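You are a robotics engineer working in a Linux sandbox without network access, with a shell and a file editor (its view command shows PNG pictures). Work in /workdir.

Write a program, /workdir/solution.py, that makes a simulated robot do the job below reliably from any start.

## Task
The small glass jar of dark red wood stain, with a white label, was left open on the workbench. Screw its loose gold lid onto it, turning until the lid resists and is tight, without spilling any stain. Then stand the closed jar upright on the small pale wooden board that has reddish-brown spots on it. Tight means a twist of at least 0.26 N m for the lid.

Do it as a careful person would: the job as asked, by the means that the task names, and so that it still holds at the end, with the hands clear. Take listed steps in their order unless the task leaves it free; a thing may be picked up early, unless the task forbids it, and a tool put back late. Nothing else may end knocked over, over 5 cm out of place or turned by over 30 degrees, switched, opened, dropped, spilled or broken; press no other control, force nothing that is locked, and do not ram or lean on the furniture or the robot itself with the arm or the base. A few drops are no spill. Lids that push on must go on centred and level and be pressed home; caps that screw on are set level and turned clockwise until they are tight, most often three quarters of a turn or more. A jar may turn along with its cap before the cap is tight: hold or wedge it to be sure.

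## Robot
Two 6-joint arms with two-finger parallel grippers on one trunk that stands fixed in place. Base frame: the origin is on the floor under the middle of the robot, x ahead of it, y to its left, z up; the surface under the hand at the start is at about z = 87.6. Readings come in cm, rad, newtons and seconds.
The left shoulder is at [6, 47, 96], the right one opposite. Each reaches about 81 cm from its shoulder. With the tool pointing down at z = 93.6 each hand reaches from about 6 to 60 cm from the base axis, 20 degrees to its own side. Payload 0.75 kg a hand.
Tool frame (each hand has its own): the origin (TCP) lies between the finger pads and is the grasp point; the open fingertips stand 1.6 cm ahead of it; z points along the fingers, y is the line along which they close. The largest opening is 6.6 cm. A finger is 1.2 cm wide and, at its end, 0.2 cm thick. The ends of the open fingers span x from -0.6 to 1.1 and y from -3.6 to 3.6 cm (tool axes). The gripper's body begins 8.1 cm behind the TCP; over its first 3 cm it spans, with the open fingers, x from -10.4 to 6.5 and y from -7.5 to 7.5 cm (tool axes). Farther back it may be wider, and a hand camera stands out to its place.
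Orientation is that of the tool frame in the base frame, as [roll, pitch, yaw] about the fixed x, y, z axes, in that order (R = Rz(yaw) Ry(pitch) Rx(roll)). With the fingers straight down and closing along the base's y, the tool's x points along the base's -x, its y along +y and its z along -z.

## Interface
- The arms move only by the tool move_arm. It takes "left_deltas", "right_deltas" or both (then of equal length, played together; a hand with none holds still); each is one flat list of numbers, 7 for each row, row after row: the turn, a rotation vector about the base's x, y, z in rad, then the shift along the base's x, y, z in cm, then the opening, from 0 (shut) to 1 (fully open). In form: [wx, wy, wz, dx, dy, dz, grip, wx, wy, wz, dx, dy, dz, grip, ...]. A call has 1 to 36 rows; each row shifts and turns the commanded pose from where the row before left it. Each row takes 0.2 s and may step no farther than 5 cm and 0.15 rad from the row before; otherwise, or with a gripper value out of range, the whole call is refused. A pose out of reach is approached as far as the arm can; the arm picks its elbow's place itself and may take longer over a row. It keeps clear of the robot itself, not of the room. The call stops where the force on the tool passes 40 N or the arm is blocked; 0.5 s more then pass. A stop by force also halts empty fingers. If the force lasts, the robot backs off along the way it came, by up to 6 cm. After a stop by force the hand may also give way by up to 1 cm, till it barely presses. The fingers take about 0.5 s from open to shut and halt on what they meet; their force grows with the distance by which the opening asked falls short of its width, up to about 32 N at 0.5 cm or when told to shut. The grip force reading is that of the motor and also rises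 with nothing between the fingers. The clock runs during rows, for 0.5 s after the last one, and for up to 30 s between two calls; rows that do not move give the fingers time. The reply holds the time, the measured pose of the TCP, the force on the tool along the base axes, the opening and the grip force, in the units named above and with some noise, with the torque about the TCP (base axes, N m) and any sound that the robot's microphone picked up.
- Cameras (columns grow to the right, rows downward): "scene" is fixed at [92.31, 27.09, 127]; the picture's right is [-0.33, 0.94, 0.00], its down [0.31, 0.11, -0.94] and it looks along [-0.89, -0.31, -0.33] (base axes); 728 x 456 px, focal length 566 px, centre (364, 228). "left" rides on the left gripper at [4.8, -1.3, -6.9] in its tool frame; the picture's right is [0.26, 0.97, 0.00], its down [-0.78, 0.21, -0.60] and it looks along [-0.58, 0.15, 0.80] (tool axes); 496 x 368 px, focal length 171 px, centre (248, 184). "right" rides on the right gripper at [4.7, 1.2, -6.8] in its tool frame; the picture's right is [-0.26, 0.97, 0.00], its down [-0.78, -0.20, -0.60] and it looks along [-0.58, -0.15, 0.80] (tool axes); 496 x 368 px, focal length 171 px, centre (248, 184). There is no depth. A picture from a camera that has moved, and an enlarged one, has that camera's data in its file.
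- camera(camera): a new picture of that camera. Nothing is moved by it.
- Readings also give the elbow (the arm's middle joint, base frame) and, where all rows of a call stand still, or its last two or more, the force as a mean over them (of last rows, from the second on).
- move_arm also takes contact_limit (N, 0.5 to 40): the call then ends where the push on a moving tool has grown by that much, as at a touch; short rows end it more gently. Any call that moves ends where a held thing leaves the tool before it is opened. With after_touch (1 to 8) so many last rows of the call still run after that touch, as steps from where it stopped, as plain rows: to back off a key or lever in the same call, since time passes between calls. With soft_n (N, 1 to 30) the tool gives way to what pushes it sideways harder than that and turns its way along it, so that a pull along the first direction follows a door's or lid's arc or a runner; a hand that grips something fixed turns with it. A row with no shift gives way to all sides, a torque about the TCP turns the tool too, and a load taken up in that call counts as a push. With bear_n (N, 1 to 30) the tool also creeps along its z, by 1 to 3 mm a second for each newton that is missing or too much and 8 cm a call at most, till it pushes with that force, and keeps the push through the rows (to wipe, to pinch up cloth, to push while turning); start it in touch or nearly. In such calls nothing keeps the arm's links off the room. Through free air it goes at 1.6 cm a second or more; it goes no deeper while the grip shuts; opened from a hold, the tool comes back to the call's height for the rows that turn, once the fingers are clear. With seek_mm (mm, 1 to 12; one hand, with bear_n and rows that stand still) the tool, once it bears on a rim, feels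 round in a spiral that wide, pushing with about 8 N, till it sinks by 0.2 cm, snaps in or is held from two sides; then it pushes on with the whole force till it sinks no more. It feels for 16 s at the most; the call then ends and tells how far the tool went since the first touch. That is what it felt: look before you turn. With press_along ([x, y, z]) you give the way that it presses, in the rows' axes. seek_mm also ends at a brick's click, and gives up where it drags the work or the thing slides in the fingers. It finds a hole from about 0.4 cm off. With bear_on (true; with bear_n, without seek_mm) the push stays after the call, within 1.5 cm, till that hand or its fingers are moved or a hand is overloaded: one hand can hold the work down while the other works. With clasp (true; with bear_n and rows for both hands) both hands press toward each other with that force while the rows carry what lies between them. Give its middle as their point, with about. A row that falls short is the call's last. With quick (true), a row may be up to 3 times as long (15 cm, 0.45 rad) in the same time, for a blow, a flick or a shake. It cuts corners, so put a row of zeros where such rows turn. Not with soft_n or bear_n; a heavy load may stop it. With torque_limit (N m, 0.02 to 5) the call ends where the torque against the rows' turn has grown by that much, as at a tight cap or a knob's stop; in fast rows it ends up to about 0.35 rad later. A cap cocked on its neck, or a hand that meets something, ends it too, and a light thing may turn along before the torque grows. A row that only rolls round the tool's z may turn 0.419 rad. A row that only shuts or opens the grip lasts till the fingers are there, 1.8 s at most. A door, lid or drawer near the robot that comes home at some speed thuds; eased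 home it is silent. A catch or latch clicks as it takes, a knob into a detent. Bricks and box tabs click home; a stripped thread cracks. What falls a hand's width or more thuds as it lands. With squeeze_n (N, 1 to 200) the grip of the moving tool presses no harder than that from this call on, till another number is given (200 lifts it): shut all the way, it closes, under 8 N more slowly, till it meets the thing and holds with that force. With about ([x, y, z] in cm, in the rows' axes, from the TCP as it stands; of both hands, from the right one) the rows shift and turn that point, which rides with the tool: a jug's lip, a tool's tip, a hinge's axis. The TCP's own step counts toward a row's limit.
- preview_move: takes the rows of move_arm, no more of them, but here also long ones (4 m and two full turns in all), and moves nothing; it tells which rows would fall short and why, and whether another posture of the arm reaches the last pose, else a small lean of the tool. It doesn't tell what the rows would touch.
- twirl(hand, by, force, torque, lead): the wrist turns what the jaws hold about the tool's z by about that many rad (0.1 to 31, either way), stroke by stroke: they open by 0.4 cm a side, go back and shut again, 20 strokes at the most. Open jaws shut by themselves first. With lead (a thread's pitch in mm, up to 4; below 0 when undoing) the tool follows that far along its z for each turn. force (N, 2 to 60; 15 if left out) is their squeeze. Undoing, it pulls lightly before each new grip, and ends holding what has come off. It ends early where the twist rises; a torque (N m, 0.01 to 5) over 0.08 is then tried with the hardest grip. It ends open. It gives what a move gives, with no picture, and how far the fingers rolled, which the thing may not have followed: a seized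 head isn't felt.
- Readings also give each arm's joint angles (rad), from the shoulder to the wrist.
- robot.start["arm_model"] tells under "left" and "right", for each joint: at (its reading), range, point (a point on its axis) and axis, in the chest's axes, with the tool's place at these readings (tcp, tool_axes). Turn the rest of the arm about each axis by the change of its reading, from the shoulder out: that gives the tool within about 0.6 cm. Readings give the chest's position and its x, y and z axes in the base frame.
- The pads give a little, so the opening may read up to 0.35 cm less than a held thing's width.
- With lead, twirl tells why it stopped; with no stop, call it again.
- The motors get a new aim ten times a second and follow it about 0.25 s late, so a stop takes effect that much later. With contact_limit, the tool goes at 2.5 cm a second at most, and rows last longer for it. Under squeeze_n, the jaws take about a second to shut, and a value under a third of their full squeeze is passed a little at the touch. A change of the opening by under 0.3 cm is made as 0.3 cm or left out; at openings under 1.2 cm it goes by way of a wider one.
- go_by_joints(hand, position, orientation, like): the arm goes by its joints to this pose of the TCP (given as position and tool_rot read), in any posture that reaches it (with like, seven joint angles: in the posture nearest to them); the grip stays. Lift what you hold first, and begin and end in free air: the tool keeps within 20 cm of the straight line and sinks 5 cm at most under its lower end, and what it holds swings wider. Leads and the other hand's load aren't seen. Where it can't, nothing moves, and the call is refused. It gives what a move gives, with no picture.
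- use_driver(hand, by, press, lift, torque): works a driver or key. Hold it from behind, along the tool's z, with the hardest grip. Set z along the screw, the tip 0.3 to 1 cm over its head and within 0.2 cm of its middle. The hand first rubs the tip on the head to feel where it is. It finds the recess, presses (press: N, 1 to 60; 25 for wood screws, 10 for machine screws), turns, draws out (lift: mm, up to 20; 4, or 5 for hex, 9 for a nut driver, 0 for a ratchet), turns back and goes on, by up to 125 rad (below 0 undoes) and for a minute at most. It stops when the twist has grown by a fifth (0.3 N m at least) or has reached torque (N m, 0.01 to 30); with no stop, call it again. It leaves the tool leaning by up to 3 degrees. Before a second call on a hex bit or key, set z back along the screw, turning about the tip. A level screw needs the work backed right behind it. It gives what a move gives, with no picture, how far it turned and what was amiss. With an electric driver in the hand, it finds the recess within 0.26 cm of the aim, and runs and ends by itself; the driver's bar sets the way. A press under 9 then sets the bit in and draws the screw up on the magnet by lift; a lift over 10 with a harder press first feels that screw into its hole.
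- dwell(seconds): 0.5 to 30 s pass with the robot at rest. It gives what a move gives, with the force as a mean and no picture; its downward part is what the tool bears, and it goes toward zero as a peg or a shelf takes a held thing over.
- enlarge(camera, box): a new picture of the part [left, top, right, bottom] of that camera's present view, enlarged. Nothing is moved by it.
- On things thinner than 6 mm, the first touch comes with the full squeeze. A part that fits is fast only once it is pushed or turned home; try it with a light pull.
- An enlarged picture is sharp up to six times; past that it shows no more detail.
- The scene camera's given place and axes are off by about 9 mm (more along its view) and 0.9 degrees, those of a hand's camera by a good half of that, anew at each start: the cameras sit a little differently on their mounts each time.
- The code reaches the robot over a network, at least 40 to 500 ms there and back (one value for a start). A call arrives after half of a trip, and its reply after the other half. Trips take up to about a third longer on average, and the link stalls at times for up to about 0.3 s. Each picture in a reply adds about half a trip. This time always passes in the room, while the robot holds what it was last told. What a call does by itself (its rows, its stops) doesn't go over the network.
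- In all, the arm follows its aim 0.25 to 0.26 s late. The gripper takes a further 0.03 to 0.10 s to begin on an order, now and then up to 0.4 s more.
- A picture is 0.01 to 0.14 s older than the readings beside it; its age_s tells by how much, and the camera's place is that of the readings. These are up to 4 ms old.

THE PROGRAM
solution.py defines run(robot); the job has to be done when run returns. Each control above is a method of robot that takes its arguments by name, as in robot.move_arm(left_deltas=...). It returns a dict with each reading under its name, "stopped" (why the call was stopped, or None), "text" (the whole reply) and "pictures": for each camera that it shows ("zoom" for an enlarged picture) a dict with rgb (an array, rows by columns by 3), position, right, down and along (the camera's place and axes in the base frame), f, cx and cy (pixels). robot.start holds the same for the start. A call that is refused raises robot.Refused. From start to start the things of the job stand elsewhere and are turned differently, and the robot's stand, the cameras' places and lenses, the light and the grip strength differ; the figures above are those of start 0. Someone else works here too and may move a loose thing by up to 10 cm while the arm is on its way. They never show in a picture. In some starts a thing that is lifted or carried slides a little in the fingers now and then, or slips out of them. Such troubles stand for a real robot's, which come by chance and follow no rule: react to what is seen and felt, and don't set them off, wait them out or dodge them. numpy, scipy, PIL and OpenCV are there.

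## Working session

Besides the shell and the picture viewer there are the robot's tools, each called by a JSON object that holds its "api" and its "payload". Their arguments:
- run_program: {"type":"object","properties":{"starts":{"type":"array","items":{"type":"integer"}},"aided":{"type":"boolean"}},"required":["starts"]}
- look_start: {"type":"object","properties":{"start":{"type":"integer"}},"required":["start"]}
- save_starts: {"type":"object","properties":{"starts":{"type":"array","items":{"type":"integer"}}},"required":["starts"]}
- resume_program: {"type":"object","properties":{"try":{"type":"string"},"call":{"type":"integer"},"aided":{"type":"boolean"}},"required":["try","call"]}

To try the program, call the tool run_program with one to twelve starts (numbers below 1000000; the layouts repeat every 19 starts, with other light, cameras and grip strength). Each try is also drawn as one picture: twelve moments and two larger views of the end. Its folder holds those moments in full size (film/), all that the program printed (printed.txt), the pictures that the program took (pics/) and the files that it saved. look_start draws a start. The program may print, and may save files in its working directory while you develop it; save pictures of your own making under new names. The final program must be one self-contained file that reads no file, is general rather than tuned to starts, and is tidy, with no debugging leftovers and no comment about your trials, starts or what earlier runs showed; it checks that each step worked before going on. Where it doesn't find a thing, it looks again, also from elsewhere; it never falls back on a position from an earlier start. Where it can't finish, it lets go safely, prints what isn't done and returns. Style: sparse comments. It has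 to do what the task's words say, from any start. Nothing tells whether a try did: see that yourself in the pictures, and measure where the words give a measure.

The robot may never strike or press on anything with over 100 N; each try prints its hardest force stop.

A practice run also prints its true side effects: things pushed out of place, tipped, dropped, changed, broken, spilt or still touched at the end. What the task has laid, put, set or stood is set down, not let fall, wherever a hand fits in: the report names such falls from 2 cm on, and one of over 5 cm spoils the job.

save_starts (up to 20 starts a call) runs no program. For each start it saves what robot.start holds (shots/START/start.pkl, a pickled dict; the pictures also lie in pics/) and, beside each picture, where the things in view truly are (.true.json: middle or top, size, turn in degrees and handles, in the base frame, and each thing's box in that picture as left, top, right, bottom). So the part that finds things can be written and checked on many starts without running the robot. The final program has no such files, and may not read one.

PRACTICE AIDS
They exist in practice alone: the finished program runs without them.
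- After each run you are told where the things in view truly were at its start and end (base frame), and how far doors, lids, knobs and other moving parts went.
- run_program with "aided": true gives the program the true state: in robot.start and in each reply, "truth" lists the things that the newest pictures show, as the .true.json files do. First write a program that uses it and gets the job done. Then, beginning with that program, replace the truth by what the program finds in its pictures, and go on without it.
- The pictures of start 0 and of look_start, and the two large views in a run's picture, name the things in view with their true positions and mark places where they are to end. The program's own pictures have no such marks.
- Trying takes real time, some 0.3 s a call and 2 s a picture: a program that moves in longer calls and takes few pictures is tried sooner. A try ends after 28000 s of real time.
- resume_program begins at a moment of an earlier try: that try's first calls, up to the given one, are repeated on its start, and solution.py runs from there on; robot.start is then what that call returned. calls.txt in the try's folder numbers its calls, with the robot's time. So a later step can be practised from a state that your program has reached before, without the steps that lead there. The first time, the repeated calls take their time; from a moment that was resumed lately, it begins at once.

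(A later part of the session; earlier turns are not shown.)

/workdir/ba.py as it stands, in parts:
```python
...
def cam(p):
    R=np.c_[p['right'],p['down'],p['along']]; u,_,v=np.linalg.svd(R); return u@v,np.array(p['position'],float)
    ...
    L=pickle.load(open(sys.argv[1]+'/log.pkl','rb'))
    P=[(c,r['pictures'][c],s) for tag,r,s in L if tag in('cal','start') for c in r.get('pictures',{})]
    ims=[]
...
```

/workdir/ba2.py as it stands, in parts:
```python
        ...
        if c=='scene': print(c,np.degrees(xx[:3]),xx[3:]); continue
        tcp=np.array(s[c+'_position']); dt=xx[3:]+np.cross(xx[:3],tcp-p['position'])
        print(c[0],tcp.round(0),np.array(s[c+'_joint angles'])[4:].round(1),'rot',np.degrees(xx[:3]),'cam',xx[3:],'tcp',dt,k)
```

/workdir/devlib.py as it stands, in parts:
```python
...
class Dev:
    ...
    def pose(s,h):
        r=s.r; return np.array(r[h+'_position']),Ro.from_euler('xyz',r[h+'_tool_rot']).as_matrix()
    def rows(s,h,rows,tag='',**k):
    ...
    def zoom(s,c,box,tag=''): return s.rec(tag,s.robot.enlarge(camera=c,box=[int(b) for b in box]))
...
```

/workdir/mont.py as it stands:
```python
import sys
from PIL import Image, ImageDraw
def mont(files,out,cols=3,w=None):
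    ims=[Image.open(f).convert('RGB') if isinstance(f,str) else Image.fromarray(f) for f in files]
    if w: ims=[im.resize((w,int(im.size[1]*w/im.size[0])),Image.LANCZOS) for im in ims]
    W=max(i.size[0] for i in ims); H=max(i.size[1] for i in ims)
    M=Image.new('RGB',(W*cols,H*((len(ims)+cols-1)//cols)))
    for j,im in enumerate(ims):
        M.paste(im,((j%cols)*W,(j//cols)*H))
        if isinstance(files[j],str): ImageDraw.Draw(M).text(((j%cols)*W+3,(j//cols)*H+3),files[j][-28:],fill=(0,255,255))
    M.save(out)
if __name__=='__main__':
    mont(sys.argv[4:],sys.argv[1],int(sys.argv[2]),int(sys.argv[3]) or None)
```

```bash
cd /workdir; cat > meas.py <<'E'
import json,sys,numpy as np,cv2
from PIL import Image
from mont import mont
d='runs/004_start4/pics/'
import glob
fs=sorted(glob.glob(d+'*zoom.png')); print(fs)
out=[]
for f in fs[:2]:
    c=json.load(open(f[:-3]+'json')); im=np.array(Image.open(f).convert('RGB')).astype(float); im=(255*(im/255*1.8).clip(0,1)**.7).astype(np.uint8)
    P=np.array([30,12,107.]); az=np.arctan2(c['position'][1]-P[1],c['position'][0]-P[0]); e=np.array([-np.sin(az),np.cos(az),0])
    def pr(p):
        q=p-c['position']; z=q@c['along']; return (int(c['cx']+c['f']*(q@c['right'])/z),int(c['cy']+c['f']*(q@c['down'])/z))
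    for a in range(-12,13,2):
        for b in range(-2,20,2):
            cv2.circle(im,pr(P+a*e+[0,0,b]),2 if a and b else 3,(0,255,0) if a and b else (255,0,0),-1)
    out.append(im)
mont(out,'/tmp/a.png',2)
mont(fs[2:7]+sorted(glob.glob(d+'*left.png'))[1:2],'/tmp/b.png',3)
E
python3 meas.py
```

```text
['runs/004_start4/pics/004_zoom.png', 'runs/004_start4/pics/008_zoom.png', 'runs/004_start4/pics/011_zoom.png', 'runs/004_start4/pics/015_zoom.png', 'runs/004_start4/pics/018_zoom.png', 'runs/004_start4/pics/021_zoom.png', 'runs/004_start4/pics/025_zoom.png']
```

View /tmp/a.png

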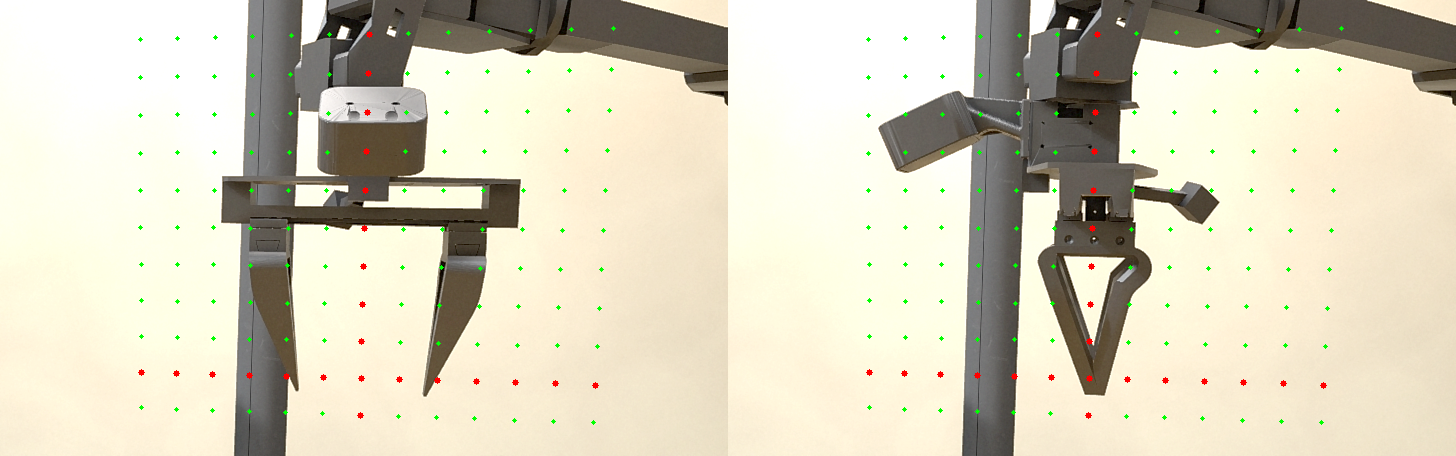

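View /tmp/b.png

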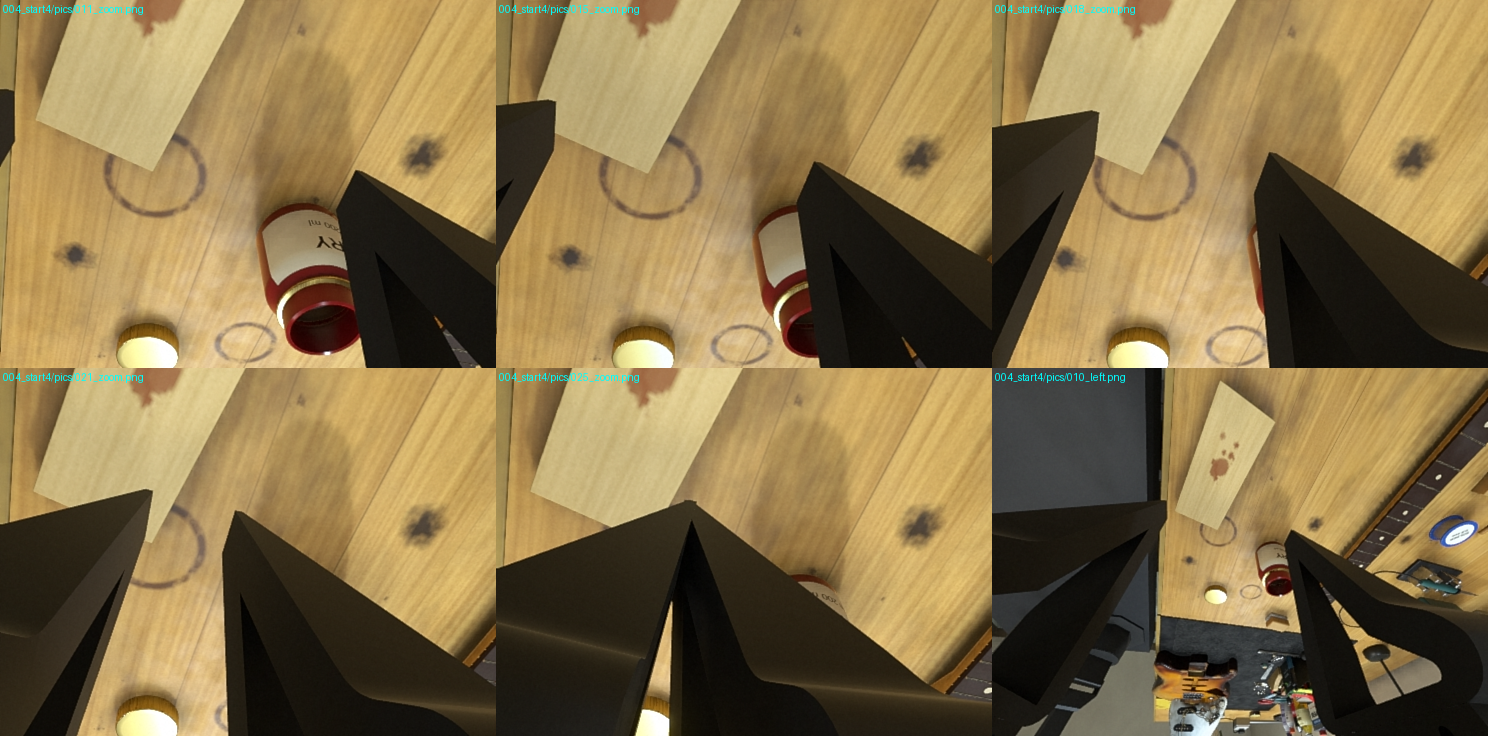

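```bash
cd /workdir; cat > fing.py <<'E'
from ba import *
from fit1 import fk
import json,glob
from PIL import Image
from scipy.ndimage import map_coordinates
def segs(m,gap,L=2.0):
    x1,x3,g0,t,a,b,c,d=m; S=[]
    for s in(-1,1):
        g=gap/2+g0
        P1=[x1,s*g,1.6];P2=[x1,s*(g+t),1.6];P3=[x3,s*g,1.6]
        S+=[(P1,P3),(P3,[x3-a*L,s*(g+b*L),1.6-L]),(P2,[x1+c*L,s*(g+t+d*L),1.6-L])]
    return np.array(S,float)
def nominal(h):
    s=1 if h=='right' else -1
    pos=np.array([4.78,1.26*s,-7.0]); al=np.array([0,0,0.])-pos; al/=np.linalg.norm(al)
    return pos
def edges(g,uv,n,w):
    ts=np.arange(-w,w+.01,.25); q=uv[:,None]+n[:,None]*ts[None,:,None]
    v=map_coordinates(g,[q[...,1]-.5,q[...,0]-.5],order=1,mode='nearest'); d=np.abs(v[:,4:]-v[:,:-4]); k=d.argmax(1)
    wt=np.maximum(d-.5*d.max(1,keepdims=True),0); t=(wt*ts[2:-2]).sum(1)/(wt.sum(1)+1e-9)
    return uv+n*t[:,None],d.max(1)
def proj(P,p,R,t):
    q=(P-t)@R; return q[...,:2]/q[...,2:]*p['f']+[p['cx'],p['cy']]
obs=[]
# (group, picture, gray, gap, Rnom, tnom)
def add(gr,p,g,gap,Rt,pt):
    R,t=cam(p); obs.append((gr,p,cv2.GaussianBlur(g,(0,0),.7),gap,Rt.T@R,Rt.T@(t-pt)))
d='runs/004_start4/pics/'; fs=sorted(glob.glob(d+'*zoom.png'))[2:6]
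L0=pickle.load(open('runs/003_start0/log.pkl','rb'))
def nom(L,h):
    Rs=[];ts=[]
    for tag,r,s in L:
        if tag=='cal' and h in r['pictures']:
            R,t=cam(r['pictures'][h]); Rt=Ro.from_euler('xyz',s[h+'_tool_rot']).as_matrix(); Rs.append(Rt.T@R); ts.append(Rt.T@(t-s[h+'_position']))
    return Ro.from_matrix(Rs).mean().as_matrix(),np.median(ts,0)
N={h:nom(L0,h) for h in('left','right')}; print(N)
for f,gap in zip(fs,[6.6,4.99,3.29,1.61]):
    p=json.load(open(f[:-3]+'json')); g=np.array(Image.open(f).convert('RGB'))[...,0].astype(np.float32)
    obs.append((0,p,cv2.GaussianBlur(g,(0,0),.7),gap,*N['left']))
BA={('0','right'):([-0.24,-0.06,0.14],[0.74,-0.17,-0.68]),('0','left'):([-0.16,0.37,-0.08],[-0.54,-0.63,0.47]),('3','right'):([-0.42,-0.22,-0.05],[-0.35,0.31,0.37]),('3','left'):([0.17,-0.03,0.1],[0.71,-0.52,-0.75]),('7','right'):([0.16,0.14,-0.02],[0.11,-0.05,-0.03]),('7','left'):([0.56,0.08,-0.03],[-0.45,0.25,0.28])}
x0=[[0,0,0]]; rot=[np.zeros(3)]
for k,((s,h),(mr,mp)) in enumerate(BA.items()):
    L=pickle.load(open(f'runs/003_start{s}/log.pkl','rb')); ps=[r['pictures'][h] for tag,r,_ in L if tag=='cal' and h in r['pictures']]
    g=np.percentile([p['rgb'][...,0].astype(np.float32) for p in ps],75,axis=0).astype(np.float32)
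    obs.append((k+1,ps[0],cv2.GaussianBlur(g,(0,0),.5),6.6,*N[h])); x0.append(mp); rot.append(np.radians(mr))
m0=np.array([.85,-.35,0,.2,.3,.08,.3,.35]); x=np.r_[m0,np.ravel(x0),0,0,0]; x0=np.array(x0); x[8:11]=[-.1,-.2,.3]
tt=np.linspace(.15,.9,8)
def pts(x,o):
    gr,p,g,gap,R,t=o; S=segs(x[:8],gap); R=Ro.from_rotvec(rot[gr] if gr else x[-3:]).as_matrix()@R; t=t+x[8+3*gr:11+3*gr]
    A=proj(S,p,R,t); dd=A[:,1]-A[:,0]; uv=A[:,None,0]+dd[:,None]*tt[None,:,None]; n=dd[:,::-1]*[1,-1]/np.linalg.norm(dd,axis=1,keepdims=True)
    return uv.reshape(-1,2),np.repeat(n,len(tt),0)
for w in [8,8,6,5,4,3,3,3]:
    E=[]
    for o in obs:
        uv,n=pts(x,o); z=o[1]['f']/171; e,c=edges(o[2],uv,n,w*z); ok=(c>8)&(uv>3).all(1)&(uv<[492,364]).all(1); E.append((e,ok))
    def res(x):
        r=[]
        for o,(e,ok) in zip(obs,E):
            uv,n=pts(x,o); r.append(((e-uv)*n).sum(1)*ok/(o[1]['f']/171)**.5)
        return np.r_[np.concatenate(r),((x[11:-3].reshape(-1,3)-x0[1:])/[.05,.05,.5]).ravel()*.3,(x[:8]-m0)/[.3,.3,.1,.05,.2,.1,.2,.2]*.3,x[-3:]/.008*.3]
    x=least_squares(res,x,loss='cauchy',f_scale=.3).x
print('model',x[:8].round(3).tolist()); print(x[8:-3].reshape(-1,3)); print(x[8:-3].reshape(-1,3)-x0, np.median(np.abs(res(x))))
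ims=[]
for o in obs[:1]+obs[2:3]+obs[4:8]:
    uv,n=pts(x,o); k=1 if o[0]==0 else 2.75
    im=np.repeat(o[2].astype(np.uint8)[...,None],3,2)
    if k>1: im=cv2.resize(im[100:233,160:340],None,fx=k,fy=k); uv=(uv-[160,100])*k
    for u in uv: cv2.circle(im,(int(u[0]),int(u[1])),1,(255,0,0),-1)
    ims.append(im)
from mont import mont; mont(ims,'/tmp/a.png',3)
E
python3 fing.py
```

```text
{'left': (array([[ 0.26, -0.78, -0.58],
       [ 0.97,  0.21,  0.15],
       [ 0.  , -0.6 ,  0.8 ]]), array([ 4.74, -1.25, -7.  ])), 'right': (array([[-0.26, -0.78, -0.58],
       [ 0.97, -0.2 , -0.15],
       [ 0.  , -0.6 ,  0.8 ]]), array([ 4.71,  1.28, -6.92]))}
model [1.253, 0.407, -0.409, 0.166, 0.339, 0.085, 0.209, 0.425]
[[-0.11  0.18  1.32]
 [ 0.55 -0.35  0.11]
 [-0.3  -0.4   1.75]
 [-0.29  0.1   1.38]
 [ 0.63 -0.31  0.4 ]
 [ 0.09 -0.22  1.24]
 [-0.27  0.4   1.33]]
[[-0.11  0.18  1.32]
 [-0.19 -0.18  0.79]
 [ 0.24  0.23  1.28]
 [ 0.06 -0.21  1.01]
 [-0.08  0.21  1.15]
 [-0.02 -0.17  1.27]
 [ 0.18  0.15  1.05]] 0.08112038006832226
```

View /tmp/a.png

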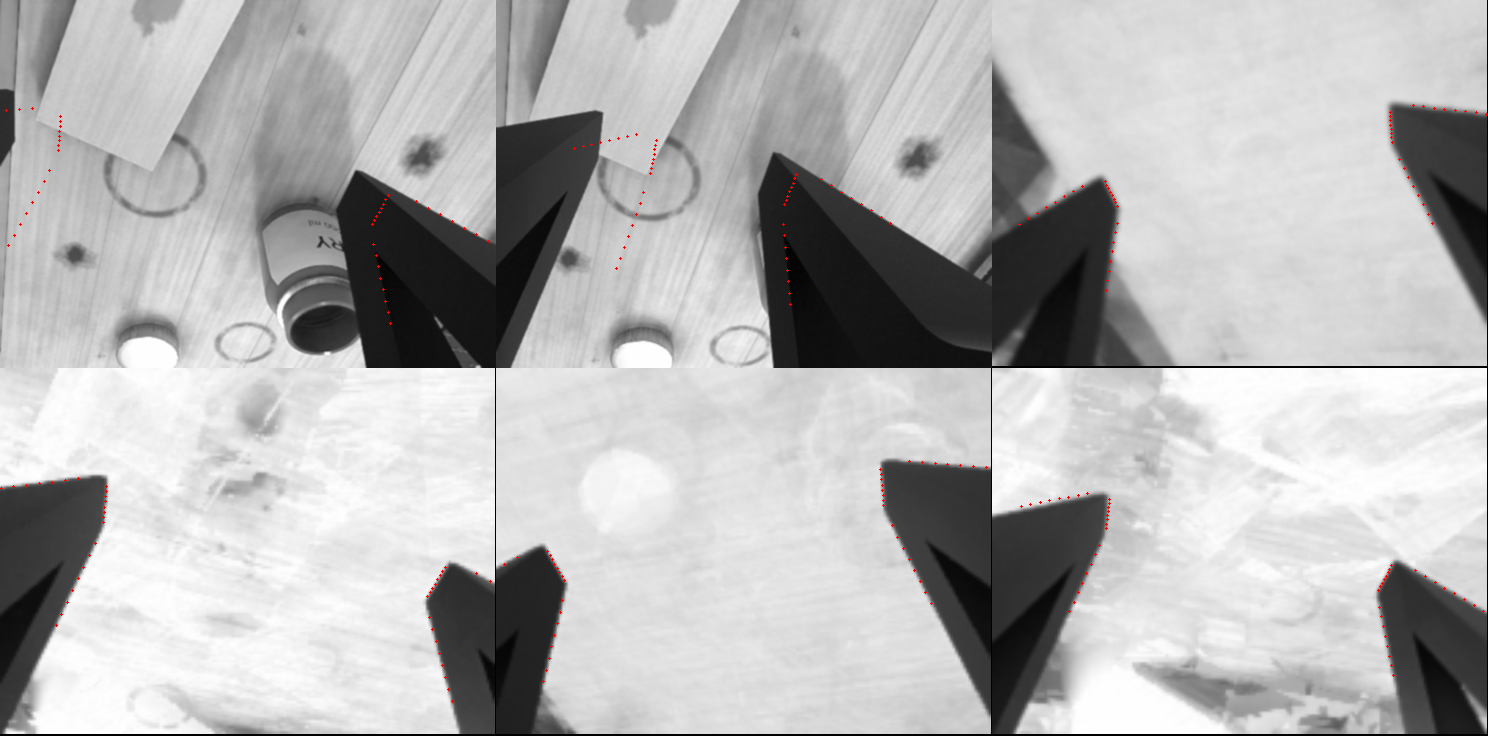

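```bash
cd /workdir; python3 - <<'E'
s=open('fing.py').read()
s=s.replace("for w in [8,8,6,5,4,3,3,3]:","""def coarse(x,k):
    best=None
    for d in np.stack(np.meshgrid(*[np.arange(-1.4,1.41,.1)]*2,np.arange(-1.4,1.41,.2)),-1).reshape(-1,3):
        y=x.copy(); y[8+3*k:11+3*k]=d; sc=0
        for o in obs:
            if o[0]!=k: continue
            S=segs(y[:8],o[3]); A=proj(S,o[1],o[4],o[5]+d); dd=A[:,1]-A[:,0]; uv=(A[:,None,0]+dd[:,None]*tt[None,::2,None]).reshape(-1,2); n=np.repeat(dd[:,::-1]*[1,-1]/np.linalg.norm(dd,axis=1,keepdims=True),4,0)*o[1]['f']/171*1.5
            g=lambda q:o[2][np.clip(q[:,1].astype(int),0,367),np.clip(q[:,0].astype(int),0,495)]
            sc+=np.abs(np.log((g(uv+n)+20)/(g(uv-n)+20))).sum()
        if best is None or sc>best[0]: best=(sc,d)
    return best[1]
for k in range(7): x[8+3*k:11+3*k]=coarse(x,k)
print(x[8:-3].reshape(-1,3))
for w in [4,4,3,3,3,3]:""").replace("m0=np.array([.85,-.35,0,.2,.3,.08,.3,.35])","m0=np.array([.9,-.1,0,.2,.34,.085,.25,.42])")
open('fing.py','w').write(s)
E
python3 fing.py
```

```text
{'left': (array([[ 0.26, -0.78, -0.58],
       [ 0.97,  0.21,  0.15],
       [ 0.  , -0.6 ,  0.8 ]]), array([ 4.74, -1.25, -7.  ])), 'right': (array([[-0.26, -0.78, -0.58],
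       [ 0.97, -0.2 , -0.15],
       [ 0.  , -0.6 ,  0.8 ]]), array([ 4.71,  1.28, -6.92]))}
[[ 0.   0.6  0.4]
 [ 0.8 -0.2 -1. ]
 [-0.1 -0.6  0.8]
 [-0.2  0.4  0.4]
 [ 0.9 -0.6 -0.6]
 [ 0.2 -0.1  0.4]
 [-0.1  0.2  0.4]]
model [0.769, -0.209, -0.01, 0.186, 0.346, 0.093, 0.207, 0.424]
[[-0.18  0.6   0.35]
 [ 0.61 -0.22 -1.05]
 [-0.34 -0.63  0.8 ]
 [-0.34  0.29  0.4 ]
 [ 0.71 -0.52 -0.74]
 [ 0.09 -0.07  0.24]
 [-0.31  0.28  0.33]]
[[-0.18  0.6   0.35]
 [-0.13 -0.05 -0.37]
 [ 0.2  -0.    0.33]
 [ 0.01 -0.02  0.03]
 [ 0.   -0.    0.01]
 [-0.02 -0.02  0.27]
 [ 0.14  0.03  0.05]] 0.09536890337764299
```

View /tmp/a.png

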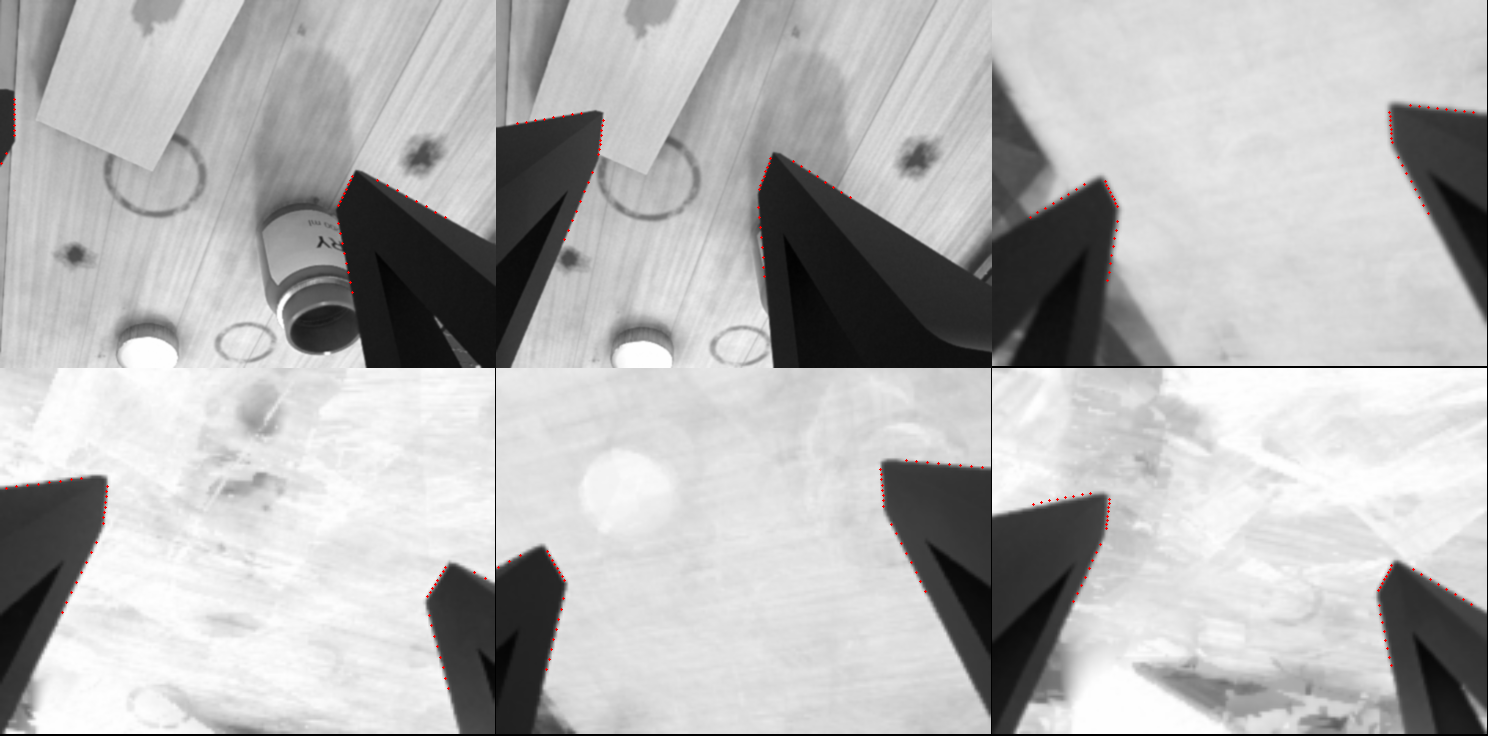

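```bash
cd /workdir; cat >> fing.py <<'E'
for o in obs:
    uv,n=pts(x,o); z=o[1]['f']/171; e,c=edges(o[2],uv,n,6*z); r=(((e-uv)*n).sum(1)/z).reshape(6,-1)
    print(o[0],' | '.join('%5.2f %5.2f'%(a[0],a[-1]) for a in r))
E
python3 fing.py | tail -10
```

```text
0 -0.00  0.07 |  0.26  1.91 | -0.45 -2.74 | -0.05 -0.06 | -0.10 -0.06 |  0.04 -0.00
0 -0.21  0.02 |  0.05  0.04 | -0.09 -1.81 |  0.03  0.02 |  0.02  0.04 |  0.04  0.04
0 -0.19 -0.00 |  0.02 -0.09 | -0.05 -0.02 |  0.03  0.08 |  0.09 -0.08 | -0.01 -0.01
0 -0.04  0.13 |  0.14  0.00 |  0.01 -0.01 | -0.10 -0.05 | -0.08  0.09 | -0.13 -0.10
1  0.03 -0.04 | -0.20 -0.13 |  0.38  0.01 | -0.16 -0.07 |  0.11  0.10 | -0.02  0.20
2  0.01  0.19 |  0.05  0.05 | -0.30 -0.62 |  0.13  0.24 | -0.05 -0.13 | -0.17 -0.14
3  0.21  0.01 |  0.03  0.09 | -0.26 -0.11 |  0.11 -0.02 |  0.15 -0.29 | -0.26 -0.16
4 -0.72 -0.44 |  0.12  0.15 |  0.72  1.18 | -0.14 -0.10 |  0.20 -0.00 | -0.04  0.20
5  0.07 -0.14 | -0.23 -0.12 |  0.09  0.14 |  0.11 -0.20 | -0.06  0.04 | -0.07  0.16
6 -0.26 -0.10 | -0.04  0.20 |  0.09  0.40 | -0.21 -0.05 |  0.13  0.09 |  0.16  0.34
```

```bash
mkdir -p /workdir/src; cd /workdir/src; cat > a_base.py <<'E'
"""Screw the lid onto the stain jar and stand the jar on the spotted board.

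The left hand holds the jar from the side, the right hand turns the lid from above. Both arms are first
calibrated against the grain of the bench top. Lengths are in cm, angles in rad unless marked as degrees.
"""
import itertools

import cv2
import numpy as np
from scipy.ndimage import map_coordinates
from scipy.optimize import least_squares
from scipy.spatial.transform import Rotation

BENCH = 87.6
JAR_R, JAR_H, NECK_R = 2.97, 8.8, 2.3
LID_R, LID_H = 2.55, 1.5
BOARD_L, BOARD_W, BOARD_H = 16.0, 7.0, 2.0
TIP = 1.6
UP = np.array([0.0, 0.0, 1.0])
JOINTS = [0, 1, 3, 4, 5, 6]
BACKLASH = np.array([0.004, 0.008, 0.006, 0.005, 0.005, 0.004])


class Trouble(Exception):
    """A step that could not be done."""


def turn(vector):
    return Rotation.from_rotvec(vector).as_matrix()


def rotvec(matrix):
    return Rotation.from_matrix(matrix).as_rotvec()


def norm(vector):
    return float(np.linalg.norm(vector))


def heading(yaw):
    return np.array([np.cos(np.radians(yaw)), np.sin(np.radians(yaw)), 0.0])


def at(xy, height):
    return np.array([xy[0], xy[1], BENCH + height])


def attitude(yaw, dip=90.0):
    """Tool axes for fingers that point toward yaw and dip below the level, both in degrees."""
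    z = heading(yaw) * np.cos(np.radians(dip)) - UP * np.sin(np.radians(dip))
    y = heading(yaw + 90)
    return np.column_stack([np.cross(y, z), y, z])


class Arm:
    """One arm. Poses given to it and got from it are true ones, that is, corrected by its calibration."""

    def __init__(self, robot, readings, side):
        self.robot, self.readings, self.side = robot, readings, side
        model = robot.start["arm_model"][side]
        chest, axes = np.array(robot.start["chest position"]), np.array(robot.start["chest axes"])
        self.axes = np.array(model["axis"])[JOINTS] @ axes
        self.axes /= np.linalg.norm(self.axes, axis=1, keepdims=True)
        self.points = np.array(model["point"])[JOINTS] @ axes + chest
        self.zero = np.array(model["at"])[JOINTS]
        self.range = np.array(model["range"])[JOINTS]
        self.tool = turn(rotvec((np.array(model["tool_axes"]) @ axes).T)), np.array(model["tcp"]) @ axes + chest
        self.shoulder = self.points[1]
        self.errors = np.zeros(15)  # joint offsets, base shift, camera turn, camera shift
        self.play = np.zeros(6)  # how far each joint's command leads the joint
        self.grip = 1.0

    def chain(self, q):
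        """Tool axes, tool point and Jacobian at these joint angles."""
        R, t, axes, points = np.eye(3), np.zeros(3), [], []
        for axis, point, step in zip(self.axes, self.points, turn(self.axes * (q - self.zero)[:, None])):
            axes.append(R @ axis)
            points.append(R @ point + t)
            R, t = R @ step, t + R @ (point - step @ point)
        p = R @ self.tool[1] + t
        return R @ self.tool[0], p, np.vstack([np.transpose(axes), np.cross(axes, p - np.array(points)).T])

    def solve(self, R, p, q, rounds=40):
        """Joint angles near q that give this pose in the uncorrected model, and the miss that remains."""
        weight = np.array([20, 20, 20, 1, 1, 1])
        for _ in range(rounds):
            R0, p0, J = self.chain(q)
            miss, J = np.r_[rotvec(R @ R0.T), p - p0] * weight, J * weight[:, None]
            if norm(miss) < 0.003:
                break
            step = np.linalg.solve(J.T @ J + 0.5 * np.eye(6), J.T @ miss)
            q = q + step * min(1.0, 0.3 / (np.abs(step).max() + 1e-9))
        return q, norm(miss)

    def read(self, name):
        return np.array(self.readings[f"{self.side}_{name}"])

    def read_pose(self):
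        return Rotation.from_euler("xyz", self.read("tool_rot")).as_matrix(), self.read("position")

    def joints(self):
        return self.solve(*self.read_pose(), self.read("joint angles")[JOINTS], 3)[0]

    def true_pose(self, q, errors=None):
        errors = self.errors if errors is None else errors
        R, p, _ = self.chain(q + errors[:6])
        return R, p + errors[6:9]

    def pose(self):
        return self.true_pose(self.joints())

    def joints_for(self, R, p, seed=None):
        """Joint angles for a true pose, or None if it is out of reach."""
        seed = self.joints() if seed is None else seed
        q, miss = self.solve(R, p - self.errors[6:9], seed + self.errors[:6])
        q = q - self.errors[:6]
        inside = np.all(q > self.range[:, 0] + 0.03) and np.all(q < self.range[:, 1] - 0.03)
        return q if miss < 0.1 and inside else None

    def call(self, control, **arguments):
        reply = getattr(self.robot, control)(**arguments)
        self.readings.update(reply)
        return reply

    def rows(self, rows, **options):
        return self.call("move_arm", **{f"{self.side}_deltas": [float(v) for v in np.ravel(rows)]}, **options)

    def rest(self, count=2):
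        return [[0, 0, 0, 0, 0, 0, self.grip]] * count

    def set_grip(self, grip, **options):
        self.grip = grip
        self.rows(self.rest(4), **options)
        return float(self.read("finger_gap"))

    def move(self, R, p, speed=2.5, **options):
        """One straight move, with each joint's backlash taken up. Tells whether it ran to its end."""
        q0 = self.joints()
        goal = self.joints_for(R, p)
        if goal is None:
            raise Trouble(f"the {self.side} hand cannot reach {np.round(p, 1)}")
        R1, p1 = self.true_pose(q0)
        before = self.solve(turn(0.1 * rotvec(R1 @ R.T)) @ R, p + 0.1 * (p1 - p) - self.errors[6:9], goal, 8)[0]
        way = goal - (before - self.errors[:6] if norm(p - p1) > 3 else q0)
        lead = np.where(np.abs(way) > 0.0005, np.sign(way) * BACKLASH * 0.85, self.play)
        (R0, p0, _), (R1, p1, _) = self.chain(q0 + self.play), self.chain(goal + lead)
        step = np.r_[rotvec(R1 @ R0.T), p1 - p0]
        count = int(np.ceil(max(norm(step[:3]) / min(0.14, 0.06 * speed), norm(step[3:]) / speed, 1)))
        stopped = None
        for first in range(0, count, 34):
            rows = [[*step / count, self.grip]] * min(34, count - first)
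            stopped = self.rows(rows + self.rest(first + 34 >= count), **options)["stopped"]
            if stopped:
                break
        self.play = np.zeros(6) if stopped else np.clip(goal + lead - self.joints(), -BACKLASH, BACKLASH)
        return not stopped

    def go(self, R, p, within=0.4, speed=2.5, **options):
        """Move, then correct until the tool is that near to the pose."""
        for _ in range(8):
            if not self.move(R, p, speed, **options):
                return False
            R0, p0 = self.pose()
            if norm((p - p0) * [1, 1, 0.5]) < within and norm(rotvec(R @ R0.T)) < 0.012 + 0.05 * within:
                break
        return True

    def swing(self, R, p, like):
        """Go by the joints to a pose in the posture of the joint angles given."""
        q = self.joints_for(R, p, like)
        if q is None:
            raise Trouble(f"the {self.side} hand cannot reach {np.round(p, 1)}")
        R, p, _ = self.chain(q)
        self.call("go_by_joints", hand=self.side, position=p.tolist(), like=np.insert(q, 2, 0).tolist(),
                  orientation=Rotation.from_matrix(R).as_euler("xyz").tolist())
        self.play = np.zeros(6)

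    def look(self):
        return View(self.robot.camera(camera=self.side)["pictures"][self.side], self)

    def look_at(self, point, radius):
        """An enlarged picture of the space around a point."""
        R, p = self.pose()
        spot = self.eye @ (R.T @ (point - p) - self.eye_place - self.errors[12:])
        box = zoom_box(self.robot.start["pictures"][self.side], spot, radius)
        return View(self.robot.enlarge(camera=self.side, box=box)["pictures"]["zoom"], self)


def zoom_box(picture, spot, radius):
    size = np.array(picture["rgb"].shape[1::-1])
    middle = spot[:2] / max(spot[2], 1) * picture["f"] + [picture["cx"], picture["cy"]]
    half = size / size[1] * np.clip(picture["f"] * radius * norm(spot) / max(spot[2], 1) ** 2, 30, size[1] / 2)
    middle = np.clip(middle, half, size - half)
    return [int(v) for v in np.r_[middle - half, middle + half]]


class View:
    """A picture with the pose of its camera."""

    def __init__(self, picture, owner):
        self.rgb = np.asarray(picture["rgb"], np.float32)
        self.f, self.centre = picture["f"], np.array([picture["cx"], picture["cy"]]) - 0.5
        self.given_R = turn(rotvec(np.column_stack([picture[k] for k in ("right", "down", "along")])))
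        self.given_t = np.array(picture["position"], float)
        self.owner = owner
        self.on_arm = isinstance(owner, Arm)
        if self.on_arm:
            self.q = owner.joints()
            self.gap = float(owner.read("finger_gap"))
            self.tool = owner.chain(self.q)[:2]
        self.refresh()

    def pose(self, errors):
        if not self.on_arm:
            return turn(errors[:3]) @ self.given_R, self.given_t + errors[3:]
        R, p = self.owner.true_pose(self.q, errors)
        R0, p0 = self.tool
        return R @ turn(errors[9:12]) @ R0.T @ self.given_R, p + R @ (R0.T @ (self.given_t - p0) + errors[12:])

    def refresh(self):
        self.R, self.t = self.pose(self.owner.errors)

    def project(self, points):
        local = (points - self.t) @ self.R
        return local[..., :2] / np.maximum(local[..., 2:], 0.01) * self.f + self.centre

    def shows(self, pixels, margin=2):
        return np.all((pixels > margin) & (pixels < np.array(self.rgb.shape[1::-1]) - 1 - margin), axis=-1)


class SceneCamera:
    def __init__(self, robot):
        self.robot, self.errors = robot, np.zeros(6)

    def look(self):
        return View(self.robot.camera(camera="scene")["pictures"]["scene"], self)


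def sample(image, pixels):
    """The image's values at any array of pixel places."""
    where = [pixels[..., 1], pixels[..., 0]]
    if image.ndim == 2:
        return map_coordinates(image, where, order=1, mode="nearest")
    return np.stack([sample(image[..., k], pixels) for k in range(image.shape[2])], -1)


E
cat > dev_rec.py <<'E'


import pickle, time
np.set_printoptions(precision=2, suppress=True, linewidth=200)
class Rec:
    def __init__(s, robot):
        s._r = robot; s.start = robot.start; s.Refused = robot.Refused; s.log = [('start', {}, robot.start)]
        s.T = {t['name']: t for t in robot.start.get('truth', [])}
    def __getattr__(s, name):
        def f(**k):
            r = getattr(s._r, name)(**k)
            s.log.append((name, k, r))
            for t in r.get('truth', []): s.T[t['name']] = t
            return r
        return f
    def note(s, tag, x): s.log.append(('note', tag, x))
    def save(s): pickle.dump(s.log, open('log.pkl', 'wb'))
E
cat > e_survey.py <<'E'
def run(robot):
    robot = Rec(robot)
    rd = dict(robot.start)
    L, R = Arm(robot, rd, 'left'), Arm(robot, rd, 'right')
    def rep(a, Rr, p):
        R0, p0 = a.pose(); print(a.side, p, 'err', p0 - p, np.degrees(rotvec(R0 @ Rr.T)), 'q', a.joints(), rd['stopped'])
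    try:
        L.move(attitude(0), np.array([32, 24, 110.]))
        for x, y, z, yaw in [(30, -4, 104, 0), (38, -14, 104, 15), (36, -10, 103, -50), (30, -12, 105, 50), (32, -14, 111, -10)]:
            R.move(attitude(yaw), np.array([x, y, z], float)); rep(R, attitude(yaw), np.array([x, y, z])); R.look()
        R.move(attitude(0), np.array([28, -24, 112.]))
        for x, y, z, yaw, dip in [(32, 24, 110, 0, 90), (41, 17, 104, 20, 90), (34, 6, 106, -50, 90), (33, 5, 105, -55, 55), (36, 14, 105, -30, 60)]:
            L.move(attitude(yaw, dip), np.array([x, y, z], float)); rep(L, attitude(yaw, dip), np.array([x, y, z])); L.look()
        SceneCamera(robot).look()
    finally:
        robot.save()
E
cat a_base.py dev_rec.py e_survey.py > ../solution.py
```

```text
(no output)
```

{"api": "run_program", "payload": {"starts": [0,1,2,3], "aided": true}}

```text
start 0: the program ran to its end; ended at 25 s after 23 calls; force stops 0; side effects: none; picture: runs/005_start0/film.png
truly, at the start (base frame, cm): stain jar middle [35.5, 5.7, 92.0], turned 47.0 degrees; maple blank middle [36.3, 20.0, 88.6], turned 74.0 degrees; lid middle [39.0, -10.0, 88.3], turned -90.0 degrees; felt rubbing block middle [57.0, -16.0, 89.1], turned -10.0 degrees; guitar neck middle [63.0, 24.3, 89.1], turned 90.0 degrees
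truly, at the end (base frame, cm): stain jar middle [35.5, 5.7, 92.0], turned 47.0 degrees; maple blank middle [36.3, 20.0, 88.6], turned 74.0 degrees; lid middle [39.0, -10.0, 88.3], turned -90.0 degrees; guitar neck middle [63.0, 24.3, 89.1], turned 90.0 degrees; felt rubbing block middle [57.0, -16.0, 89.1], turned -10.0 degrees; sixth tuning key middle [57.7, 44.8, 88.6], turned to -0.0 degrees (shut 0.0, open 360.0); solder spool middle [75.4, 17.2, 89.0], turned -130.0 degrees; truss rod wrench middle [66.3, -34.6, 88.5], turned 177.0 degrees
truly, parts that move: capo jaw turns from 10 (shut) to -8 (open) degrees: -0 at the start, -0 to -0 on the way, -0 at the end; sixth tuning key turns from 0 (shut) to 360 (open) degrees: -0 at the start, -0 to -0 on the way, -0 at the end; fourth tuning key turns from 0 (shut) to 360 (open) degrees: -0 at the start, -0 to -0 on the way, -0 at the end; fifth tuning key turns from 0 (shut) to 360 (open) degrees: -0 at the start, -0 to -0 on the way, -0 at the end
right [ 30  -4 104] err [-0.19 -0.33  0.26] [ 0.21 -0.11  0.09] q [1.06 0.48 0.95 0.   1.71 1.06] None
right [ 38 -14 104] err [ 0.27  0.22 -1.5 ] [-0.83  1.2  -0.12] q [0.8  0.39 1.15 0.01 1.63 0.54] None
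right [ 36 -10 103] err [-0.13 -0.07  0.96] [-1.39 -1.9   0.47] q [ 0.91  0.42  1.06 -0.04  1.67  1.77] None
right [ 30 -12 105] err [ 0.01  0.45 -0.49] [-0.37  1.78 -0.48] q [0.97 0.25 1.29 0.02 1.63 0.1 ] None
right [ 32 -14 111] err [-0.17 -0.07  0.4 ] [-1.15 -0.73  0.39] q [ 0.92  0.24  1.07 -0.02  1.84  1.08] None
left [ 32  24 110] err [ 0.01 -0.09  0.02] [-0.09  0.   -0.26] q [ 0.73 -0.03  1.47  0.    1.7   0.72] None
left [ 41  17 104] err [-0.18  0.11  0.08] [ 0.37 -0.41 -0.03] q [ 0.71  0.35  1.15 -0.01  1.63  1.06] None
left [ 34   6 106] err [-0.06 -0.02 -0.1 ] [-0.54  1.09  0.18] q [0.96 0.54 0.78 0.02 1.82 0.1 ] None
left [ 33   5 105] err [ 0.1  -0.16 -0.89] [ 0.93  0.55 -0.56] q [ 1.01  0.11  1.61 -0.03  0.83  0.05] None
left [ 36  14 105] err [-0.04  0.02  0.28] [ 0.62 -0.66 -0.18] q [ 0.93 -0.02  1.71 -0.25  0.98  0.49] None

start 1: the program ran to its end; ended at 39 s after 23 calls; force stops 0; side effects: none; picture: runs/005_start1/film.png
truly, at the start (base frame, cm): stain jar middle [35.7, 0.3, 92.0], turned -31.0 degrees; maple blank middle [35.5, 17.0, 88.6], turned 74.0 degrees; lid middle [39.0, -15.0, 88.3], turned -90.0 degrees; felt rubbing block middle [57.0, -21.0, 89.1], turned -10.0 degrees; guitar neck middle [63.0, 19.3, 89.1], turned 90.0 degrees; sixth tuning key middle [57.7, 39.8, 88.6], turned to -0.0 degrees (shut 0.0, open 360.0)
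truly, at the end (base frame, cm): stain jar middle [35.7, 0.3, 92.0], turned -31.0 degrees; maple blank middle [35.5, 17.0, 88.6], turned 74.0 degrees; lid middle [39.0, -15.0, 88.3], turned -90.0 degrees; guitar neck middle [63.0, 19.3, 89.1], turned 90.0 degrees; felt rubbing block middle [57.0, -21.0, 89.1], turned -10.0 degrees; sixth tuning key middle [57.7, 39.8, 88.6], turned to -0.0 degrees (shut 0.0, open 360.0); fifth tuning key middle [57.7, 43.4, 88.6], turned to -0.0 degrees (shut 0.0, open 360.0); fourth tuning key middle [57.7, 47.0, 88.6], turned to -0.0 degrees (shut 0.0, open 360.0); solder spool middle [75.4, 12.2, 89.0], turned -130.0 degrees; jack soldering jig middle [75.0, 23.0, 89.1], turned -80.0 degrees; control plate middle [71.0, 35.0, 87.7], turned -86.0 degrees; first tuning key middle [68.3, 39.8, 88.6], turned to 0.0 degrees (shut 0.0, open 360.0)
truly, parts that move: sixth tuning key turns from 0 (shut) to 360 (open) degrees: -0 at the start, -0 to -0 on the way, -0 at the end; fifth tuning key turns from 0 (shut) to 360 (open) degrees: -0 at the start, -0 to -0 on the way, -0 at the end; fourth tuning key turns from 0 (shut) to 360 (open) degrees: -0 at the start, -0 to -0 on the way, -0 at the end; capo jaw turns from 10 (shut) to -8 (open) degrees: -0 at the start, -0 to -0 on the way, -0 at the end; first tuning key turns from 0 (shut) to 360 (open) degrees: 0 at the start, 0 to 0 on the way, 0 at the end; second tuning key turns from 0 (shut) to 360 (open) degrees: 0 at the start, 0 to 0 on the way, 0 at the end; third tuning key turns from 0 (shut) to 360 (open) degrees: 0 at the start, 0 to 0 on the way, 0 at the end
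right [ 30  -4 104] err [ 0.1  -0.19  0.27] [ 0.38 -0.29  0.21] q [ 1.06  0.49  0.93 -0.    1.71  1.05] None
right [ 38 -14 104] err [ 0.18  0.   -1.02] [-0.54  1.22 -0.3 ] q [0.79 0.38 1.16 0.01 1.63 0.54] None
right [ 36 -10 103] err [-0.18 -0.24  0.74] [-1.49 -1.52 -0.22] q [ 0.9   0.41  1.07 -0.04  1.66  1.78] None
right [ 30 -12 105] err [ 0.13  0.61 -0.3 ] [-0.21  2.16  0.15] q [0.96 0.26 1.27 0.03 1.64 0.09] None
right [ 32 -14 111] err [ 0.09 -0.17  0.06] [-1.49 -0.32  0.33] q [ 0.91  0.25  1.07 -0.02  1.84  1.07] None
left [ 32  24 110] err [ 0.03  0.1  -0.02] [0.21 0.29 0.03] q [ 0.72 -0.03  1.48  0.    1.7   0.72] None
left [ 41  17 104] err [-0.17  0.24 -0.1 ] [ 0.43 -0.58 -0.31] q [ 0.71  0.35  1.17 -0.01  1.62  1.05] None
left [ 34   6 106] err [ 0.09 -0.11  0.02] [-0.66  1.14  0.29] q [0.96 0.55 0.76 0.02 1.83 0.1 ] None
left [ 33   5 105] err [ 0.13 -0.2  -1.15] [ 1.22  0.75 -0.67] q [ 1.01  0.12  1.61 -0.03  0.83  0.05] None
left [ 36  14 105] err [-0.1  -0.15  0.27] [ 0.28 -0.85 -0.01] q [ 0.93 -0.02  1.71 -0.26  0.97  0.5 ] None

start 2: the program ran to its end; ended at 30 s after 23 calls; force stops 0; side effects: none; picture: runs/005_start2/film.png
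truly, at the start (base frame, cm): stain jar middle [42.0, 3.4, 92.0], turned -127.0 degrees; maple blank middle [27.4, 6.0, 88.6], turned -89.0 degrees; lid middle [34.0, -15.0, 88.3], turned -90.0 degrees; felt rubbing block middle [52.0, -21.0, 89.1], turned -10.0 degrees; guitar neck middle [58.0, 19.3, 89.1], turned 90.0 degrees
truly, at the end (base frame, cm): stain jar middle [42.0, 3.4, 92.0], turned -127.0 degrees; maple blank middle [27.4, 6.0, 88.6], turned -89.0 degrees; lid middle [34.0, -15.0, 88.3], turned -90.0 degrees; guitar neck middle [58.0, 19.3, 89.1], turned 90.0 degrees; felt rubbing block middle [52.0, -21.0, 89.1], turned -10.0 degrees; solder spool middle [70.4, 12.2, 89.0], turned -130.0 degrees; jack soldering jig middle [70.0, 23.0, 89.1], turned -80.0 degrees; control plate middle [66.0, 35.0, 87.7], turned -86.0 degrees; first tuning key middle [63.3, 39.8, 88.6], turned to 0.0 degrees (shut 0.0, open 360.0); truss rod wrench middle [61.3, -39.6, 88.5], turned 177.0 degrees; second tuning key middle [63.3, 43.4, 88.6], turned to 0.0 degrees (shut 0.0, open 360.0)
truly, parts that move: sixth tuning key turns from 0 (shut) to 360 (open) degrees: -0 at the start, -0 to -0 on the way, -0 at the end; fifth tuning key turns from 0 (shut) to 360 (open) degrees: -0 at the start, -0 to -0 on the way, -0 at the end; first tuning key turns from 0 (shut) to 360 (open) degrees: 0 at the start, 0 to 0 on the way, 0 at the end; second tuning key turns from 0 (shut) to 360 (open) degrees: 0 at the start, 0 to 0 on the way, 0 at the end
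right [ 30  -4 104] err [-0.14 -0.15 -0.07] [-0.02 -0.    0.21] q [1.06 0.49 0.94 0.   1.71 1.06] None
right [ 38 -14 104] err [ 0.34  0.12 -1.17] [-0.25  1.06 -0.13] q [0.79 0.38 1.15 0.01 1.62 0.53] None
right [ 36 -10 103] err [-0.06 -0.15  1.16] [-1.24 -1.91  0.02] q [ 0.91  0.42  1.05 -0.04  1.67  1.77] None
right [ 30 -12 105] err [ 0.09  0.34 -0.44] [-0.39  2.02 -0.14] q [0.96 0.25 1.28 0.03 1.63 0.09] None
right [ 32 -14 111] err [0.11 0.07 0.25] [-1.2  -1.01  0.22] q [ 0.92  0.25  1.06 -0.03  1.83  1.08] None
left [ 32  24 110] err [ 0.06  0.13 -0.06] [0.03 0.29 0.21] q [ 0.72 -0.03  1.48  0.    1.7   0.72] None
left [ 41  17 104] err [-0.23  0.27  0.22] [ 0.13 -0.26 -0.43] q [ 0.71  0.35  1.16 -0.    1.64  1.05] None
left [ 34   6 106] err [ 0.14 -0.3  -0.18] [-0.66  1.06 -0.11] q [0.96 0.56 0.76 0.02 1.82 0.09] None
left [ 33   5 105] err [ 0.05 -0.3  -1.22] [ 1.55  0.57 -0.62] q [ 1.01  0.12  1.6  -0.04  0.84  0.06] None
left [ 36  14 105] err [0.03 0.1  0.3 ] [ 0.21 -0.48  0.25] q [ 0.92 -0.02  1.71 -0.25  0.98  0.49] None

start 3: the program ran to its end; ended at 33 s after 23 calls; force stops 0; side effects: none; picture: runs/005_start3/film.png
truly, at the start (base frame, cm): stain jar middle [33.8, -3.8, 92.0], turned 124.0 degrees; maple blank middle [34.9, 23.5, 88.6], turned 152.0 degrees; lid middle [34.0, -15.0, 88.3], turned -90.0 degrees; felt rubbing block middle [52.0, -21.0, 89.1], turned -10.0 degrees; guitar neck middle [58.0, 19.3, 89.1], turned 90.0 degrees
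truly, at the end (base frame, cm): stain jar middle [33.8, -3.8, 92.0], turned 124.0 degrees; maple blank middle [34.9, 23.5, 88.6], turned 152.0 degrees; lid middle [34.0, -15.0, 88.3], turned -90.0 degrees; guitar neck middle [58.0, 19.3, 89.1], turned 90.0 degrees; felt rubbing block middle [52.0, -21.0, 89.1], turned -10.0 degrees; sixth tuning key middle [52.7, 39.8, 88.6], turned to -0.0 degrees (shut 0.0, open 360.0); solder spool middle [70.4, 12.2, 89.0], turned -130.0 degrees; jack soldering jig middle [70.0, 23.0, 89.1], turned -80.0 degrees; control plate middle [66.0, 35.0, 87.7], turned -86.0 degrees; first tuning key middle [63.3, 39.8, 88.6], turned to 0.0 degrees (shut 0.0, open 360.0); truss rod wrench middle [61.3, -39.6, 88.5], turned 177.0 degrees; second tuning key middle [63.3, 43.4, 88.6], turned to 0.0 degrees (shut 0.0, open 360.0)
truly, parts that move: capo jaw turns from 10 (shut) to -8 (open) degrees: -0 at the start, -0 to -0 on the way, -0 at the end; sixth tuning key turns from 0 (shut) to 360 (open) degrees: -0 at the start, -0 to -0 on the way, -0 at the end; first tuning key turns from 0 (shut) to 360 (open) degrees: 0 at the start, 0 to 0 on the way, 0 at the end; second tuning key turns from 0 (shut) to 360 (open) degrees: 0 at the start, 0 to 0 on the way, 0 at the end
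right [ 30  -4 104] err [-0.18 -0.21 -0.26] [-0.09 -0.    0.21] q [ 1.06  0.49  0.95 -0.    1.71  1.06] None
right [ 38 -14 104] err [ 0.38  0.53 -0.74] [ 0.19  1.   -0.42] q [0.8  0.39 1.13 0.02 1.64 0.54] None
right [ 36 -10 103] err [-0.32 -0.28  1.01] [-1.31 -1.37  0.18] q [ 0.9   0.41  1.07 -0.03  1.67  1.77] None
right [ 30 -12 105] err [-0.07  0.37 -0.36] [-0.05  2.26 -0.14] q [0.96 0.25 1.29 0.03 1.63 0.09] None
right [ 32 -14 111] err [-0.03 -0.14  0.51] [-1.15 -0.73  0.22] q [ 0.91  0.25  1.06 -0.02  1.84  1.08] None
left [ 32  24 110] err [-0.03  0.06  0.17] [-0.21  0.06 -0.09] q [ 0.72 -0.04  1.47  0.    1.7   0.72] None
left [ 41  17 104] err [-0.14  0.23 -0.05] [ 0.28 -0.33 -0.03] q [ 0.71  0.35  1.16 -0.01  1.63  1.06] None
left [ 34   6 106] err [ 0.12 -0.25  0.01] [-0.54  1.01 -0.22] q [0.96 0.56 0.75 0.02 1.83 0.09] None
left [ 33   5 105] err [ 0.17 -0.14 -1.38] [ 1.5   1.14 -0.55] q [ 1.01  0.12  1.6  -0.03  0.84  0.05] None
left [ 36  14 105] err [-0.04  0.07  0.39] [ 0.45 -0.95 -0.12] q [ 0.93 -0.02  1.71 -0.26  0.97  0.49] None
```

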